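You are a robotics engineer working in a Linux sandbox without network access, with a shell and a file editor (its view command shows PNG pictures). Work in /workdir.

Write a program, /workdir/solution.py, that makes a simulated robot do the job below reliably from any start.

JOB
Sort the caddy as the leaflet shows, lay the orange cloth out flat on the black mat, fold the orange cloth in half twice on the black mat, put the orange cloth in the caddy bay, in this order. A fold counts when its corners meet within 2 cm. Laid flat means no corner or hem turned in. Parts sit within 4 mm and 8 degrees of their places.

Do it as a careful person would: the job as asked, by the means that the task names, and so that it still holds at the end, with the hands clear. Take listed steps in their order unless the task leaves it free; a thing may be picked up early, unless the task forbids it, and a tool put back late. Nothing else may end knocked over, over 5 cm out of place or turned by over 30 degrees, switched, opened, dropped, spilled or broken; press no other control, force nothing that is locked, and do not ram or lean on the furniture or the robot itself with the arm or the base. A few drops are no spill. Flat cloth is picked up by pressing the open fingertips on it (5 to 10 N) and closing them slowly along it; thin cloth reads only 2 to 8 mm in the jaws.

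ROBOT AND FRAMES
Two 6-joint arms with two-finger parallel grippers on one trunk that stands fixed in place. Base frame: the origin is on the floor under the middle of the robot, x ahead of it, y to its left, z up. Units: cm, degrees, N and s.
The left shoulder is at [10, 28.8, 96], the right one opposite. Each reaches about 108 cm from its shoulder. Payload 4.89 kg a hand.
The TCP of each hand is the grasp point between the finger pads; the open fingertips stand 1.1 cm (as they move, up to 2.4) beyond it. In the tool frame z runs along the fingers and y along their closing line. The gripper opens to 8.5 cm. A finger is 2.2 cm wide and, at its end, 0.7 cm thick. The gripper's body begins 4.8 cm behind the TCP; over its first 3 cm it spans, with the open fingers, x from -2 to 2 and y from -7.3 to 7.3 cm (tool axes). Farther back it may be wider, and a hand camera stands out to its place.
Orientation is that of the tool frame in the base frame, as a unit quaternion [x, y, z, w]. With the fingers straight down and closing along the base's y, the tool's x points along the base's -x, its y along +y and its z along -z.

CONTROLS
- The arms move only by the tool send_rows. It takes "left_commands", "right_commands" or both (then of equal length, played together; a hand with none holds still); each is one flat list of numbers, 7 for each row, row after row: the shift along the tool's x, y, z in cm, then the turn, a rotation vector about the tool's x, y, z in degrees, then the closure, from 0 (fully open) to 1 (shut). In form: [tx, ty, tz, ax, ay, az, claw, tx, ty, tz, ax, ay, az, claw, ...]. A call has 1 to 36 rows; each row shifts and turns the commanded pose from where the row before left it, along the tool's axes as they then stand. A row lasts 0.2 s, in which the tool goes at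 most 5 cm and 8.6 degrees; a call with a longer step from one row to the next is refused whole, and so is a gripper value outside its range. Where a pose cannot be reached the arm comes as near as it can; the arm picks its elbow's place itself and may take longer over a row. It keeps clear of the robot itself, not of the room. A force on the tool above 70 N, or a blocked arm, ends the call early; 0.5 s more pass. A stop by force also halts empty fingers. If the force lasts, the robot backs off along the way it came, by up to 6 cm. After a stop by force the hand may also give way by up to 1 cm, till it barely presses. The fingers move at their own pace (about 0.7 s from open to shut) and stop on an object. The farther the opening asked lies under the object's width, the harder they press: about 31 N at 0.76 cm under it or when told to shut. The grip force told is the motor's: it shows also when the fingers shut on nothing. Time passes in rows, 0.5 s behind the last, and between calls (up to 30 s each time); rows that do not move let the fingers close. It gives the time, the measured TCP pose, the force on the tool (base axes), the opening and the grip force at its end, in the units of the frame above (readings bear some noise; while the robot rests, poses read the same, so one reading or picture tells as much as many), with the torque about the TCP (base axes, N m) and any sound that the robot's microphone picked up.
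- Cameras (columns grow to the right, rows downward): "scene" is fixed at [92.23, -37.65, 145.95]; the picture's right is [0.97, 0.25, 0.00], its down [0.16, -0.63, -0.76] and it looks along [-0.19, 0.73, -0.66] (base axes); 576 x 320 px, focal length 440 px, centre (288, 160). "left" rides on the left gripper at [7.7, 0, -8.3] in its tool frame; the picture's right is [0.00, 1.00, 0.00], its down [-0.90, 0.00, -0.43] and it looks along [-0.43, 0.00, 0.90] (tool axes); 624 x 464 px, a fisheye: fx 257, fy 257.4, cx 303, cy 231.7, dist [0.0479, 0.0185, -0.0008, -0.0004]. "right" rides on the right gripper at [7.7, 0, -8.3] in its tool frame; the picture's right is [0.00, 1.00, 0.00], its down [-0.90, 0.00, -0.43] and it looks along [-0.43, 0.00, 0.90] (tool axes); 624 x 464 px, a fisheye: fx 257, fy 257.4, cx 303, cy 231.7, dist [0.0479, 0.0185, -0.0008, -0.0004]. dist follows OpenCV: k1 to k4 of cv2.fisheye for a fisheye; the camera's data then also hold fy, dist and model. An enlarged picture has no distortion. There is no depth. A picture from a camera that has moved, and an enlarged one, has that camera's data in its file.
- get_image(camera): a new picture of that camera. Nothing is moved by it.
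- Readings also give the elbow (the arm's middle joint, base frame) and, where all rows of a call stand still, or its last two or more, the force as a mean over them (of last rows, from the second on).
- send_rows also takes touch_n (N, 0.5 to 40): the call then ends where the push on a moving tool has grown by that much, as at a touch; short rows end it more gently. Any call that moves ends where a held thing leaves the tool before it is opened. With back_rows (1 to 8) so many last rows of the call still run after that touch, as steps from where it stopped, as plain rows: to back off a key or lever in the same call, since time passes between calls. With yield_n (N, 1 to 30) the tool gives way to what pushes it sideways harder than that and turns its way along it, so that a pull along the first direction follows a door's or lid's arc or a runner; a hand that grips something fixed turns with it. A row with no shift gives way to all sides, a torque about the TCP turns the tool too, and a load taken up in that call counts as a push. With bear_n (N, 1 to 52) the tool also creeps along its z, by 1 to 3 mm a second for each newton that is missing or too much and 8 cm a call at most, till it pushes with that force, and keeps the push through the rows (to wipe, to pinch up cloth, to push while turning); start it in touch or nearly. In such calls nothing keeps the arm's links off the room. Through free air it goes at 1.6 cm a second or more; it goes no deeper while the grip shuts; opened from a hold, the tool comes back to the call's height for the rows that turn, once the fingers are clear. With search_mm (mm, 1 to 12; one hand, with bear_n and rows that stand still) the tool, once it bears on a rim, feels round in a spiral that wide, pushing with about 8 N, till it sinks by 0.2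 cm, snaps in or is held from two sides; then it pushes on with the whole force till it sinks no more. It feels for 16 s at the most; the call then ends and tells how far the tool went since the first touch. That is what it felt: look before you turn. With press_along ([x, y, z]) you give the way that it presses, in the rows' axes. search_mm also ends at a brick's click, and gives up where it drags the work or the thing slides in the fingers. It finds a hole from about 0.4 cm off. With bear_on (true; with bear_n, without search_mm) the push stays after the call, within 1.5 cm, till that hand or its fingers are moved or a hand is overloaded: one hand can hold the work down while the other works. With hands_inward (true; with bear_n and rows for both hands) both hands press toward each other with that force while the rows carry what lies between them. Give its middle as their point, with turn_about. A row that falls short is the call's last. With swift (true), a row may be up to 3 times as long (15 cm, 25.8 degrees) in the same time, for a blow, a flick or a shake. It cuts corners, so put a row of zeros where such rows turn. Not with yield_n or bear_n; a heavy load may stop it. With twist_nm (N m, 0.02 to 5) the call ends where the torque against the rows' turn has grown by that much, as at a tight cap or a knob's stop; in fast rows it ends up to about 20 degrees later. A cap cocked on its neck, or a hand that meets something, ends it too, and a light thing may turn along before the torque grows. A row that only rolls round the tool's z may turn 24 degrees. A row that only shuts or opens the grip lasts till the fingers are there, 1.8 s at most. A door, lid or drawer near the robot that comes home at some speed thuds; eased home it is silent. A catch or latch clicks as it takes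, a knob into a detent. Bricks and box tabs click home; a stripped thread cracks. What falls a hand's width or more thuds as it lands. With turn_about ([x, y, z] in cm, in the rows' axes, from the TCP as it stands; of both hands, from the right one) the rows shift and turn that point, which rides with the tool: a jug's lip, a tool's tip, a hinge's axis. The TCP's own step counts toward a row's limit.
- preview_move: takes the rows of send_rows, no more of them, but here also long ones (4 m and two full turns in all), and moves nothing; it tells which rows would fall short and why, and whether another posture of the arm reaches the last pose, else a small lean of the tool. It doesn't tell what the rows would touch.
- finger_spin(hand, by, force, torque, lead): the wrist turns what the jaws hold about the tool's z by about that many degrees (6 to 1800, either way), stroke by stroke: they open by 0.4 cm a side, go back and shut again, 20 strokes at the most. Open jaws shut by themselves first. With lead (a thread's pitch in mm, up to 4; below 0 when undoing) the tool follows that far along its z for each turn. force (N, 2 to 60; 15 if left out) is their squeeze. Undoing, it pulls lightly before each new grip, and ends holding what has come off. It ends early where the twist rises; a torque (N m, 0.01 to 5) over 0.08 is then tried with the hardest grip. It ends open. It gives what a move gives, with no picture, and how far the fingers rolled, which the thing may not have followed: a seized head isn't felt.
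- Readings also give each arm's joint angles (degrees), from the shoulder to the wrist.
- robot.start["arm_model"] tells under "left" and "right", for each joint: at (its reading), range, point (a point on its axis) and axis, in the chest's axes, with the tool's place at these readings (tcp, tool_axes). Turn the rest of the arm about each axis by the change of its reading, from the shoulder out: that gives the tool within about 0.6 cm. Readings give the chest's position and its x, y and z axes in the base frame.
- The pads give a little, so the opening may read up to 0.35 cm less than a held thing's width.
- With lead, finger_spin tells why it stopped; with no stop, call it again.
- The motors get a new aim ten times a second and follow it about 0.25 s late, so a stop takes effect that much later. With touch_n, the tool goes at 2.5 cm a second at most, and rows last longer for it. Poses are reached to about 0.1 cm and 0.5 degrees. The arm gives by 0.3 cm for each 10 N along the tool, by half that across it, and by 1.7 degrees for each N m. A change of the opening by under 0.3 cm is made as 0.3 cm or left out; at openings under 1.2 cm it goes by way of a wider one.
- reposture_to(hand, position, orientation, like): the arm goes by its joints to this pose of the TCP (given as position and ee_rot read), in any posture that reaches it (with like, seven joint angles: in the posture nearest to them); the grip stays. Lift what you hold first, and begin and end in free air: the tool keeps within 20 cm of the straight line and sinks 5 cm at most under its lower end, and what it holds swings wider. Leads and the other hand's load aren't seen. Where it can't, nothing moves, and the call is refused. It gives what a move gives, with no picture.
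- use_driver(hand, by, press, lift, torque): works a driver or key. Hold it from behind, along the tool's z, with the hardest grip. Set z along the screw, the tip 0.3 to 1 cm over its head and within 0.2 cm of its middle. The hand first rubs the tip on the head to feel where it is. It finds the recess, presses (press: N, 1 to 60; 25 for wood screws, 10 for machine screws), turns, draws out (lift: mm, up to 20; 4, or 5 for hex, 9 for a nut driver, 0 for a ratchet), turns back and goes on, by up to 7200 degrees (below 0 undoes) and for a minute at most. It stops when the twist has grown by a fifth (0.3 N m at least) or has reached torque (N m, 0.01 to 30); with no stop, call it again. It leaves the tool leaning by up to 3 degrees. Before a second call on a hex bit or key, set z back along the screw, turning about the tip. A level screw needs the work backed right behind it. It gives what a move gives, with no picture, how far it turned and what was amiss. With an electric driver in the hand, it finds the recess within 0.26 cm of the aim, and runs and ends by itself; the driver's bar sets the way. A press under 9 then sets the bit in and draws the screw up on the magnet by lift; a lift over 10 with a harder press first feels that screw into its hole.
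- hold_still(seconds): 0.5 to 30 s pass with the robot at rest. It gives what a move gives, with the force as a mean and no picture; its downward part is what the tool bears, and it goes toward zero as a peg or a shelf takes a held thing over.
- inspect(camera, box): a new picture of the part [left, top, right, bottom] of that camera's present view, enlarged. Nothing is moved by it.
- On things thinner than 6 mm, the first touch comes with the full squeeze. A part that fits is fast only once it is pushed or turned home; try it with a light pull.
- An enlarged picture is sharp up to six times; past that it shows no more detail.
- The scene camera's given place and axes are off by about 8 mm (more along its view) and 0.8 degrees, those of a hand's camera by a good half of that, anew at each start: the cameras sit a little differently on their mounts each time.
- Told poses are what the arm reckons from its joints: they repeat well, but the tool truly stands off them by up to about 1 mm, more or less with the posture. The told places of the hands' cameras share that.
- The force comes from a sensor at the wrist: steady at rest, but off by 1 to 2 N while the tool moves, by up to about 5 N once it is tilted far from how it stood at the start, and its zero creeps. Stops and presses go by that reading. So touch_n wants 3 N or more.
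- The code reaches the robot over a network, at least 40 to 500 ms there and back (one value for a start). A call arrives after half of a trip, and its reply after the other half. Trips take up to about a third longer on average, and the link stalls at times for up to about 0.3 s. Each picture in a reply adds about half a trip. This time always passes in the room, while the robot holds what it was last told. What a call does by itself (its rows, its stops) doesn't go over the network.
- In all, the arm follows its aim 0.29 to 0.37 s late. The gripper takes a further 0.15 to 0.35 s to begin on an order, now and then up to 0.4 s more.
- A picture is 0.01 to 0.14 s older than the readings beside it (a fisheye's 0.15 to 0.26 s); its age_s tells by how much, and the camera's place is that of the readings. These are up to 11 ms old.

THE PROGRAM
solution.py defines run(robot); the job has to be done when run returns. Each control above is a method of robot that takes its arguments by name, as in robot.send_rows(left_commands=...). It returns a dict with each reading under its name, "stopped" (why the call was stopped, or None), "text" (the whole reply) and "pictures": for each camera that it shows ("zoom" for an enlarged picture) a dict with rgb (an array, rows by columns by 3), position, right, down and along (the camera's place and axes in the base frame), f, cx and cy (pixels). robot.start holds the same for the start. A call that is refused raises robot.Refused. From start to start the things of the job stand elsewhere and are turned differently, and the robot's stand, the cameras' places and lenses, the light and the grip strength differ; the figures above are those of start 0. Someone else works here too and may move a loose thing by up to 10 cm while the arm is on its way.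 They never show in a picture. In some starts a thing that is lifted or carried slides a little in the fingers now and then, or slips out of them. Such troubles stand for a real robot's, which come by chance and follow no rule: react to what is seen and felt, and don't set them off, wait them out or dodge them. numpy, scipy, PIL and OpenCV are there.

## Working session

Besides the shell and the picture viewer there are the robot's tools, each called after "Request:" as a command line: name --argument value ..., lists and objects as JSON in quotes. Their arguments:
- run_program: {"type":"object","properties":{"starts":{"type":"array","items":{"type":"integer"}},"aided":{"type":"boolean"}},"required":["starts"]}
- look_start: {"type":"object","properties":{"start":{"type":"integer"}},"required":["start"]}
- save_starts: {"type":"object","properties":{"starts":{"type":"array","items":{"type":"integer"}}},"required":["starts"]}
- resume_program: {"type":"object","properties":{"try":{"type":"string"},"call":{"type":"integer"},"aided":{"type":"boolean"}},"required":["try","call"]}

Start 0 reads:
time_s: 0.0
left_position: [52.63, 41.94, 103.31]
left_ee_rot: [0.0, 1.0, 0.0, 0.0]
left_contact_force: [0.0, 0.0, 0.0]
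left_wrist_torque: [0.0, 0.0, 0.0]
left_opening: 8.53
left_grip_force: 0.2
left_joint angles: [-16.6, -4.0, 0.0, 110.1, 106.1, 90.0, -16.6]
left_elbow: [3.41, 40.5, 138.41]
right_position: [55.84, -5.29, 100.78]
right_ee_rot: [0.0, 1.0, 0.001, 0.0]
right_contact_force: [0.0, 0.0, 0.0]
right_wrist_torque: [0.0, 0.0, 0.0]
right_opening: 8.53
right_grip_force: 0.0
right_joint angles: [23.8, 17.7, 0.0, 89.4, 107.2, 89.9, 23.8]
right_elbow: [17.49, -36.1, 136.51]
chest position: [-0.0, -0.01, 95.99]
chest axes: [[1.0, 0.0002, 0.0], [-0.0002, 1.0, 0.0], [0.0, 0.0, 1.0]]
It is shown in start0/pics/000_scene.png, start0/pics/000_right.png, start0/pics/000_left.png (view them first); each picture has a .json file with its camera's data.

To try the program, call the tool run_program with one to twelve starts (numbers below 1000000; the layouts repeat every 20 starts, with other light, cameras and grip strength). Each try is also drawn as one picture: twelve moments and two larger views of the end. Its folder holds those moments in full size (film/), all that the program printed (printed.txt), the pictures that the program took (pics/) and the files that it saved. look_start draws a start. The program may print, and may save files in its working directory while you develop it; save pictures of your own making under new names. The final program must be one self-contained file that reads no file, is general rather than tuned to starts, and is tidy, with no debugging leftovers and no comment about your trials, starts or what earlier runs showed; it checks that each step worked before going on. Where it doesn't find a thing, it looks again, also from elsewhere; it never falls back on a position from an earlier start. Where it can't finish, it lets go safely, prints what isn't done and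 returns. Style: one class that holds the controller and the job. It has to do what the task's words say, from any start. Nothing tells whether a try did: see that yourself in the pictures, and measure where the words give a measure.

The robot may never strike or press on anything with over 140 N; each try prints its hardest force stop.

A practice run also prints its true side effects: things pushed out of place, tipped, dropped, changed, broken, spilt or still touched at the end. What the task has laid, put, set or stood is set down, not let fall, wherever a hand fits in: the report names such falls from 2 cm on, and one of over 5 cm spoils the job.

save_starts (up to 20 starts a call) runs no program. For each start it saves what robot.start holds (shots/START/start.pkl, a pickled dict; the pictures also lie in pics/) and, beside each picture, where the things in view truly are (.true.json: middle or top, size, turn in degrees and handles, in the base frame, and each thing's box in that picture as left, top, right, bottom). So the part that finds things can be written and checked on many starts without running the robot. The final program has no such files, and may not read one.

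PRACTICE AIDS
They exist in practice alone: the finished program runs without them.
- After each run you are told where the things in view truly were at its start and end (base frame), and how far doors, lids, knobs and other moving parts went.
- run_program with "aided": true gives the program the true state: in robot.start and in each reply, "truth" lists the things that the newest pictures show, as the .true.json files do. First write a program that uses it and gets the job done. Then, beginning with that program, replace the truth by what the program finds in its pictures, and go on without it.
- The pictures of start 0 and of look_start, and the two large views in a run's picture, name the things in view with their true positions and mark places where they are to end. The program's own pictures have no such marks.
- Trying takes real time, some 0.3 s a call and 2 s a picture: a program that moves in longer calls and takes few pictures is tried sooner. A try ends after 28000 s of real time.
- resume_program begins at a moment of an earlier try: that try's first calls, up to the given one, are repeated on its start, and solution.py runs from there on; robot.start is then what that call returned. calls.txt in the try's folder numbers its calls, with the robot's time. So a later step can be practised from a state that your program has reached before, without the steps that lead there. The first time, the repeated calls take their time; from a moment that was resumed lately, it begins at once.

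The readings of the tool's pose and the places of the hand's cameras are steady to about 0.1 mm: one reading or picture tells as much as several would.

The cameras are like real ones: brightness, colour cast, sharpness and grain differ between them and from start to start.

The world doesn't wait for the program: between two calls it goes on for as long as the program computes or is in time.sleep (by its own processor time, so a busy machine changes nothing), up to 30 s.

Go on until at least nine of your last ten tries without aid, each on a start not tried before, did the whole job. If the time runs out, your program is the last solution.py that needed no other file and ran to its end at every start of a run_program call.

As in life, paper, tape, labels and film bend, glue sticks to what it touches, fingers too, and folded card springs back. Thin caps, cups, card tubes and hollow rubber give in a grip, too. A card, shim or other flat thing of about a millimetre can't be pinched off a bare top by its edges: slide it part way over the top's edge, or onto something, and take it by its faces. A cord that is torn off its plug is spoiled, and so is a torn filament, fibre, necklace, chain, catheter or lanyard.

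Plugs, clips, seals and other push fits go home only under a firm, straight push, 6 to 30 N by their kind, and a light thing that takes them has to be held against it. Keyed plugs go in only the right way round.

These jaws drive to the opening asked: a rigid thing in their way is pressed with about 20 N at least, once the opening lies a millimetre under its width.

```bash
cd /workdir; ls -laR . | head -50; cat start0/pics/*.json; nproc; free -g; python3 -c "import cv2, scipy, numpy; print(cv2.__version__, scipy.__version__, numpy.__version__)"; pip list 2>/dev/null
```

```text
.:
total 16
drwxr-xr-x  4 agent agent 4096 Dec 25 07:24 .
drwxr-xr-x 22 root  root  4096 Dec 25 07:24 ..
drwxr-xr-x  2 agent agent 4096 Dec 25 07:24 pics
drwxr-xr-x  3 agent agent 4096 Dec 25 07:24 start0

./pics:
total 8
drwxr-xr-x 2 agent agent 4096 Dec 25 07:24 .
drwxr-xr-x 4 agent agent 4096 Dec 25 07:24 ..

./start0:
total 12
drwxr-xr-x 3 agent agent 4096 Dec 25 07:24 .
drwxr-xr-x 4 agent agent 4096 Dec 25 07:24 ..
drwxr-xr-x 2 agent agent 4096 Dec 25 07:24 pics

./start0/pics:
total 1132
drwxr-xr-x 2 agent agent   4096 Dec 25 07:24 .
drwxr-xr-x 3 agent agent   4096 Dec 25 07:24 ..
-rw-r--r-- 1 agent agent    267 Jan  1  1970 000_left.json
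-rw-r--r-- 1 agent agent 435740 Jan  1  1970 000_left.png
-rw-r--r-- 1 agent agent    270 Jan  1  1970 000_right.json
-rw-r--r-- 1 agent agent 390854 Jan  1  1970 000_right.png
-rw-r--r-- 1 agent agent    196 Jan  1  1970 000_scene.json
-rw-r--r-- 1 agent agent 307083 Jan  1  1970 000_scene.png
{"position": [44.95, 41.91, 111.63], "right": [-0.001, 1.0, -0.0], "down": [0.9023, 0.0009, 0.4311], "along": [0.4311, 0.0004, -0.9023], "f": 257.0, "cx": 303.0, "cy": 231.7, "fy": 257.4, "dist": [0.0479, 0.0185, -0.0008, -0.0004], "model": "fisheye", "age_s": 0.181}{"position": [48.14, -5.3, 109.07], "right": [-0.0008, 1.0, 0.0017], "down": [0.9018, -0.0001, 0.4322], "along": [0.4322, 0.0018, -0.9018], "f": 257.0, "cx": 303.0, "cy": 231.7, "fy": 257.4, "dist": [0.0479, 0.0185, -0.0008, -0.0004], "model": "fisheye", "age_s": 0.202}{"position": [92.23, -37.65, 145.95], "right": [0.9686, 0.2486, 0.0], "down": [0.1629, -0.6346, -0.7555], "along": [-0.1878, 0.7317, -0.6552], "f": 439.6, "cx": 288.0, "cy": 160.0, "age_s": 0.052}2
               total        used        free      shared  buff/cache   available
Mem:               3           0           3           0           0           3
Swap:              0           0           0
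4.12.0 1.16.1 2.3.5
```

View /workdir/start0/pics/000_scene.png

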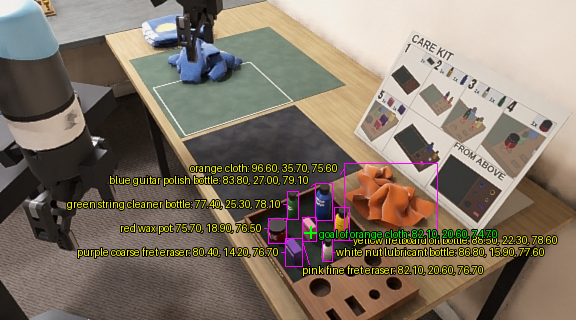

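View /workdir/start0/pics/000_right.png

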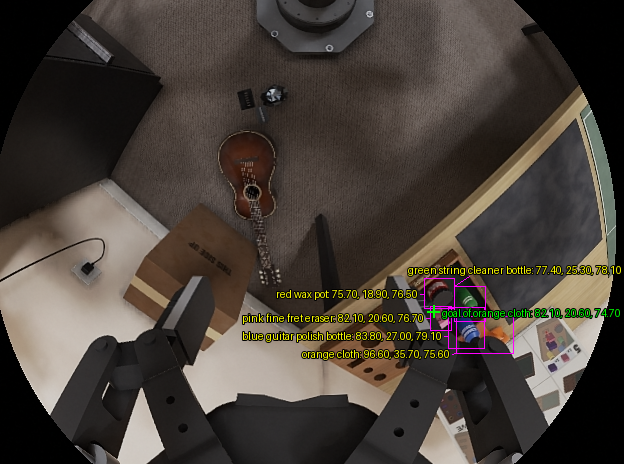

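View /workdir/start0/pics/000_left.png

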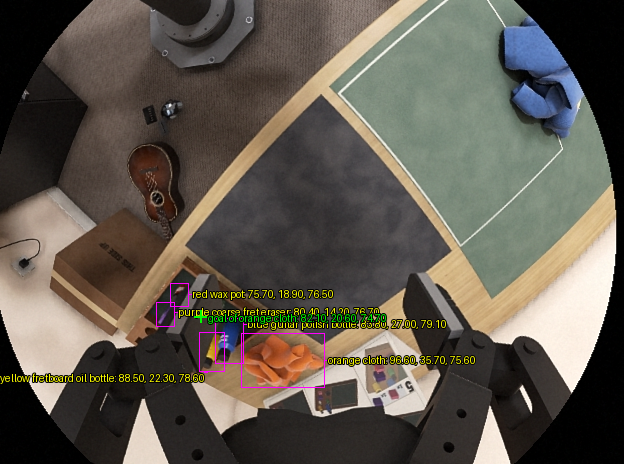

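Request:
save_starts --starts '[0,1,2,3,4,5,6,7,8,9,10,11,12,13,14,15,16,17,18,19]'

```text
shots/0: start.pkl, pics/000_scene.true.json, pics/000_right.true.json, pics/000_left.true.json
shots/1: start.pkl, pics/000_scene.true.json, pics/000_right.true.json, pics/000_left.true.json
shots/2: start.pkl, pics/000_scene.true.json, pics/000_right.true.json, pics/000_left.true.json
shots/3: start.pkl, pics/000_scene.true.json, pics/000_right.true.json, pics/000_left.true.json
shots/4: start.pkl, pics/000_scene.true.json, pics/000_right.true.json, pics/000_left.true.json
shots/5: start.pkl, pics/000_scene.true.json, pics/000_right.true.json, pics/000_left.true.json
shots/6: start.pkl, pics/000_scene.true.json, pics/000_right.true.json, pics/000_left.true.json
shots/7: start.pkl, pics/000_scene.true.json, pics/000_right.true.json, pics/000_left.true.json
shots/8: start.pkl, pics/000_scene.true.json, pics/000_right.true.json, pics/000_left.true.json
shots/9: start.pkl, pics/000_scene.true.json, pics/000_right.true.json, pics/000_left.true.json
shots/10: start.pkl, pics/000_scene.true.json, pics/000_right.true.json, pics/000_left.true.json
shots/11: start.pkl, pics/000_scene.true.json, pics/000_right.true.json, pics/000_left.true.json
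shots/12: start.pkl, pics/000_scene.true.json, pics/000_right.true.json, pics/000_left.true.json
shots/13: start.pkl, pics/000_scene.true.json, pics/000_right.true.json, pics/000_left.true.json
shots/14: start.pkl, pics/000_scene.true.json, pics/000_right.true.json, pics/000_left.true.json
shots/15: start.pkl, pics/000_scene.true.json, pics/000_right.true.json, pics/000_left.true.json
shots/16: start.pkl, pics/000_scene.true.json, pics/000_right.true.json, pics/000_left.true.json
shots/17: start.pkl, pics/000_scene.true.json, pics/000_right.true.json, pics/000_left.true.json
shots/18: start.pkl, pics/000_scene.true.json, pics/000_right.true.json, pics/000_left.true.json
shots/19: start.pkl, pics/000_scene.true.json, pics/000_right.true.json, pics/000_left.true.json
```

Request:
look_start --start 1

```text
time_s: 0.0
left_position: [47.91, 49.3, 99.63]
left_ee_rot: [0.0, 1.0, 0.0, 0.0]
left_contact_force: [0.0, 0.0, 0.0]
left_wrist_torque: [0.0, 0.0, 0.0]
left_opening: 8.52
left_grip_force: 0.1
left_joint angles: [-28.2, -8.3, 0.0, 119.6, 111.2, 90.0, -28.2]
left_elbow: [0.91, 38.5, 138.1]
right_position: [55.91, -3.64, 107.41]
right_ee_rot: [0.0, 1.0, 0.0, 0.0]
right_contact_force: [0.0, 0.0, 0.0]
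right_wrist_torque: [0.0, 0.0, 0.0]
right_opening: 8.52
right_grip_force: 0.0
right_joint angles: [25.3, 17.3, 0.0, 80.0, 97.2, 90.0, 25.3]
right_elbow: [17.08, -36.0, 136.6]
chest position: [0.01, -0.01, 96.0]
chest axes: [[1.0, 0.0, 0.0], [0.0, 1.0, 0.0], [0.0, 0.0, 1.0]]
pictures: runs/002_start1/pics/000_scene.png, runs/002_start1/pics/000_right.png, runs/002_start1/pics/000_left.png
```

```bash
cd /workdir; cat shots/0/pics/000_scene.true.json; echo; cat shots/1/pics/000_scene.true.json; echo; python3 -c "
import pickle
s=pickle.load(open('shots/0/start.pkl','rb'))
for k,v in s.items():
    if k=='pictures':
        for c,p in v.items(): print(c,{a:(b if a!='rgb' else b.shape) for a,b in p.items()})
    else: print(k,':',repr(v))
"; ls -R shots/0 runs
```

```text
{"time_s": 0.0, "things": [{"name": "blue guitar polish bottle", "centre": [83.8, 27.0, 79.1], "size": [3.2, 3.2, 8.8], "yaw": -45.0, "tilt": 0, "foot_top_z": [74.7, 83.5], "box": [315, 183, 332, 220]}, {"name": "yellow fretboard oil bottle", "centre": [88.5, 22.3, 78.6], "size": [2.7, 2.7, 7.8], "yaw": -45.0, "tilt": 0, "foot_top_z": [74.7, 82.5], "box": [334, 207, 349, 240]}, {"name": "green string cleaner bottle", "centre": [77.4, 25.3, 78.1], "size": [2.3, 2.3, 6.8], "yaw": -45.0, "tilt": 0, "foot_top_z": [74.7, 81.5], "box": [287, 191, 298, 219]}, {"name": "white nut lubricant bottle", "centre": [86.8, 15.9, 77.6], "size": [1.9, 1.9, 5.8], "yaw": -45.0, "tilt": 0, "foot_top_z": [74.7, 80.5], "box": [322, 237, 332, 261]}, {"name": "red wax pot", "centre": [75.7, 18.9, 76.5], "size": [3.8, 3.8, 3.6], "yaw": -45.0, "tilt": 0, "foot_top_z": [74.7, 78.3], "box": [268, 218, 286, 243]}, {"name": "purple coarse fret eraser", "centre": [80.4, 14.2, 76.7], "size": [3.6, 1.8, 4.0], "yaw": -45.0, "tilt": 0, "foot_top_z":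 [74.7, 78.7], "box": [285, 238, 302, 266]}, {"name": "pink fine fret eraser", "centre": [82.1, 20.6, 76.7], "size": [3.0, 1.5, 4.0], "yaw": -45.0, "tilt": 0, "foot_top_z": [74.7, 78.7], "box": [302, 217, 316, 241]}, {"name": "orange cloth", "centre": [96.6, 35.7, 75.6], "corners": [[99.2, 26.5, 74.1], [108.1, 36.4, 74.2], [96.6, 45.8, 74.1], [87.1, 35.0, 74.1]], "top_z": 80.0, "own_corners": [[96.6, 45.8, 74.1], [87.1, 35.0, 74.1], [99.2, 26.5, 74.1], [108.1, 36.4, 74.2]], "lies_open": 0.32, "box": [344, 163, 437, 232]}, {"name": "black mat", "top": [66.5, 44.6, 74.2], "size": [33.0, 35.0], "yaw": -45.0}, {"name": "caddy bay", "top": [82.1, 20.6, 74.7], "size": [18.8, 18.8], "yaw": -45.0}]}
{"time_s": 0.0, "things": [{"name": "blue guitar polish bottle", "centre": [83.8, 27.0, 79.1], "size": [3.2, 3.2, 8.8], "yaw": -45.0, "tilt": 0, "foot_top_z": [74.7, 83.5], "box": [328, 188, 345, 219]}, {"name": "yellow fretboard oil bottle", "centre": [88.5, 22.3, 78.6], "size": [2.7, 2.7, 7.8], "yaw": -45.0, "tilt": 0, "foot_top_z": [74.7, 82.5], "box": [343, 215, 358, 242]}, {"name": "green string cleaner bottle", "centre": [77.4, 25.2, 78.1], "size": [2.3, 2.3, 6.8], "yaw": -45.0, "tilt": 0, "foot_top_z": [74.7, 81.5], "box": [301, 191, 312, 215]}, {"name": "white nut lubricant bottle", "centre": [86.8, 15.9, 77.6], "size": [1.9, 1.9, 5.8], "yaw": -45.0, "tilt": 0, "foot_top_z": [74.7, 80.5], "box": [329, 244, 339, 263]}, {"name": "red wax pot", "centre": [75.7, 18.9, 76.5], "size": [3.8, 3.8, 3.6], "yaw": -45.0, "tilt": 0, "foot_top_z": [74.7, 78.3], "box": [281, 215, 298, 239]}, {"name": "purple coarse fret eraser", "centre": [80.4, 14.2, 76.7], "size": [3.6, 1.8, 4.0], "yaw": -45.0, "tilt": 0, "foot_top_z": [74.7, 78.7], "box": [295, 239, 310, 264]}, {"name": "pink fine fret eraser",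 "centre": [82.1, 20.6, 76.7], "size": [3.0, 1.5, 4.0], "yaw": -45.0, "tilt": 0, "foot_top_z": [74.7, 78.7], "box": [313, 219, 326, 240]}, {"name": "orange cloth", "centre": [96.6, 35.7, 75.6], "corners": [[99.2, 26.5, 74.1], [108.1, 36.4, 74.2], [96.6, 45.8, 74.1], [87.1, 35.0, 74.1]], "top_z": 80.0, "own_corners": [[96.6, 45.8, 74.1], [87.1, 35.0, 74.1], [99.2, 26.5, 74.1], [108.1, 36.4, 74.2]], "lies_open": 0.32, "box": [358, 163, 447, 238]}, {"name": "black mat", "top": [66.5, 44.6, 74.2], "size": [33.0, 35.0], "yaw": -45.0}, {"name": "caddy bay", "top": [82.1, 20.6, 74.7], "size": [18.8, 18.8], "yaw": -45.0}, {"name": "blue t-shirt", "centre": [32.9, 81.8, 77.1], "corners": [[44.2, 88.4, 74.9], [29.9, 91.1, 75.2], [20.0, 83.9, 75.9], [31.1, 71.3, 75.7]], "top_z": 82.8, "own_corners": [[25.4, 80.7, 74.4], [29.5, 80.1, 74.4], [39.2, 78.3, 74.3], [22.3, 84.5, 74.3]], "lies_open": 0.18, "neck": [43.8, 88.8, 75.6], "box": [208, 12, 276, 55]}]}
stopped : None
text : 'time_s: 0.0\nleft_position: [52.63, 41.94, 103.31]\nleft_ee_rot: [0.0, 1.0, 0.0, 0.0]\nleft_contact_force: [0.0, 0.0, 0.0]\nleft_wrist_torque: [0.0, 0.0, 0.0]\nleft_opening: 8.53\nleft_grip_force: 0.2\nleft_joint angles: [-16.6, -4.0, 0.0, 110.1, 106.1, 90.0, -16.6]\nleft_elbow: [3.41, 40.5, 138.41]\nright_position: [55.84, -5.29, 100.78]\nright_ee_rot: [0.0, 1.0, 0.001, 0.0]\nright_contact_force: [0.0, 0.0, 0.0]\nright_wrist_torque: [0.0, 0.0, 0.0]\nright_opening: 8.53\nright_grip_force: 0.0\nright_joint angles: [23.8, 17.7, 0.0, 89.4, 107.2, 89.9, 23.8]\nright_elbow: [17.49, -36.1, 136.51]\nchest position: [-0.0, -0.01, 95.99]\nchest axes: [[1.0, 0.0002, 0.0], [-0.0002, 1.0, 0.0], [0.0, 0.0, 1.0]]'
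time_s : 0.0
left_position : [52.63, 41.94, 103.31]
left_ee_rot : [0.0, 1.0, 0.0, 0.0]
left_contact_force : [0.0, 0.0, 0.0]
left_wrist_torque : [0.0, 0.0, 0.0]
left_opening : 8.53
left_grip_force : 0.2
left_joint angles : [-16.6, -4.0, 0.0, 110.1, 106.1, 90.0, -16.6]
left_elbow : [3.41, 40.5, 138.41]
right_position : [55.84, -5.29, 100.78]
right_ee_rot : [0.0, 1.0, 0.001, 0.0]
right_contact_force : [0.0, 0.0, 0.0]
right_wrist_torque : [0.0, 0.0, 0.0]
right_opening : 8.53
right_grip_force : 0.0
right_joint angles : [23.8, 17.7, 0.0, 89.4, 107.2, 89.9, 23.8]
right_elbow : [17.49, -36.1, 136.51]
chest position : [-0.0, -0.01, 95.99]
chest axes : [[1.0, 0.0002, 0.0], [-0.0002, 1.0, 0.0], [0.0, 0.0, 1.0]]
scene {'position': array([ 92.23, -37.65, 145.95]), 'right': array([0.9686, 0.2486, 0.    ]), 'down': array([ 0.1629, -0.6346, -0.7555]), 'along': array([-0.1878,  0.7317, -0.6552]), 'f': 439.6, 'cx': 288.0, 'cy': 160.0, 'age_s': 0.052, 'rgb': (320, 576, 3)}
right {'position': array([ 48.14,  -5.3 , 109.07]), 'right': array([-8.0e-04,  1.0e+00,  1.7e-03]), 'down': array([ 9.018e-01, -1.000e-04,  4.322e-01]), 'along': array([ 0.4322,  0.0018, -0.9018]), 'f': 257.0, 'cx': 303.0, 'cy': 231.7, 'fy': 257.4, 'dist': array([ 0.0479,  0.0185, -0.0008, -0.0004]), 'model': 'fisheye', 'age_s': 0.202, 'rgb': (464, 624, 3)}
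left {'position': array([ 44.95,  41.91, 111.63]), 'right': array([-0.001,  1.   , -0.   ]), 'down': array([9.023e-01, 9.000e-04, 4.311e-01]), 'along': array([ 4.311e-01,  4.000e-04, -9.023e-01]), 'f': 257.0, 'cx': 303.0, 'cy': 231.7, 'fy': 257.4, 'dist': array([ 0.0479,  0.0185, -0.0008, -0.0004]), 'model': 'fisheye', 'age_s': 0.181, 'rgb': (464, 624, 3)}
arm_model : {'left': {'at': [-16.6, -4.0, 0.0, 110.09, 106.07, 90.0, -16.61], 'range': [[-170.0, 170.0], [-95.0, 112.0], [0.0, 0.0], [2.0, 164.0], [-66.0, 273.0], [-170.0, 170.0], [-175.0, 175.0]], 'point': [[6.0, 42.0, 0.0], [9.94, 28.78, 0.0], [9.94, 28.78, 0.0], [3.36, 40.48, 42.4], [39.45, 51.24, 31.53], [43.08, 39.07, 31.53], [52.66, 41.93, 21.52]], 'axis': [[0.0, 0.0, -1.0], [-0.2857, 0.9583, 0.0], [0.0, 0.0, 0.0], [-0.2857, 0.9583, 0.0], [0.2857, -0.9583, 0.0], [0.9583, 0.2857, -0.0005], [0.0005, 0.0001, 1.0]], 'slides': [False, False, False, False, False, False, False], 'tcp': [52.65, 41.93, 7.32], 'tool_axes': [[-1.0, 0.0001, 0.0005], [0.0001, 1.0, -0.0001], [-0.0005, -0.0001, -1.0]]}, 'right': {'at': [23.82, 17.67, 0.0, 89.42, 107.16, 89.93, 23.84], 'range': [[-170.0, 170.0], [-95.0, 112.0], [0.0, 0.0], [2.0, 164.0], [-66.0, 273.0], [-170.0, 170.0], [-175.0, 175.0]], 'point': [[6.0, -42.0, 0.0], [0.43, -29.38, 0.0], [0.43, -29.38, 0.0], [17.52, -36.15, 40.5], [51.79, -21.02, 28.98], [46.66, -9.4, 28.98], [55.82, -5.34, 18.99]], 'axis': [[0.0, 0.0, 1.0], [-0.4039, 0.9148, 0.0], [0.0, 0.0, 0.0], [-0.4039, 0.9148, 0.0], [0.4039, -0.9148, 0.0], [-0.9148, -0.4039, -0.0013], [0.0007, 0.0017, -1.0]], 'slides': [False, False, False, False, False, False, False], 'tcp': [55.83, -5.32, 4.79], 'tool_axes': [[-1.0, 0.0002, -0.0007], [0.0002, 1.0, 0.0017], [0.0007, 0.0017, -1.0]]}}
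runs:
002_start1

runs/002_start1:
pics

runs/002_start1/pics:
000_left.json
000_left.png
000_right.json
000_right.png
000_scene.json
000_scene.png

shots/0:
pics
start.pkl

shots/0/pics:
000_left.json
000_left.png
000_left.true.json
000_right.json
000_right.png
000_right.true.json
000_scene.json
000_scene.png
000_scene.true.json
```

```bash
cd /workdir; mkdir -p v; python3 -c "
import pickle,numpy as np,cv2
ims=[]
for i in range(20):
    s=pickle.load(open(f'shots/{i}/start.pkl','rb'))
    im=s['pictures']['scene']['rgb'].copy()
    cv2.putText(im,str(i),(5,20),0,0.7,(255,255,0),2)
    ims.append(im)
for k in range(2):
    sub=ims[k*10:k*10+10]+[ims[0]*0]*2
    m=np.vstack([np.hstack(sub[r*3:r*3+3]) for r in range(4)])
    cv2.imwrite(f'v/m{k}.png',m[:,:,::-1])
"
```

```text
(no output)
```

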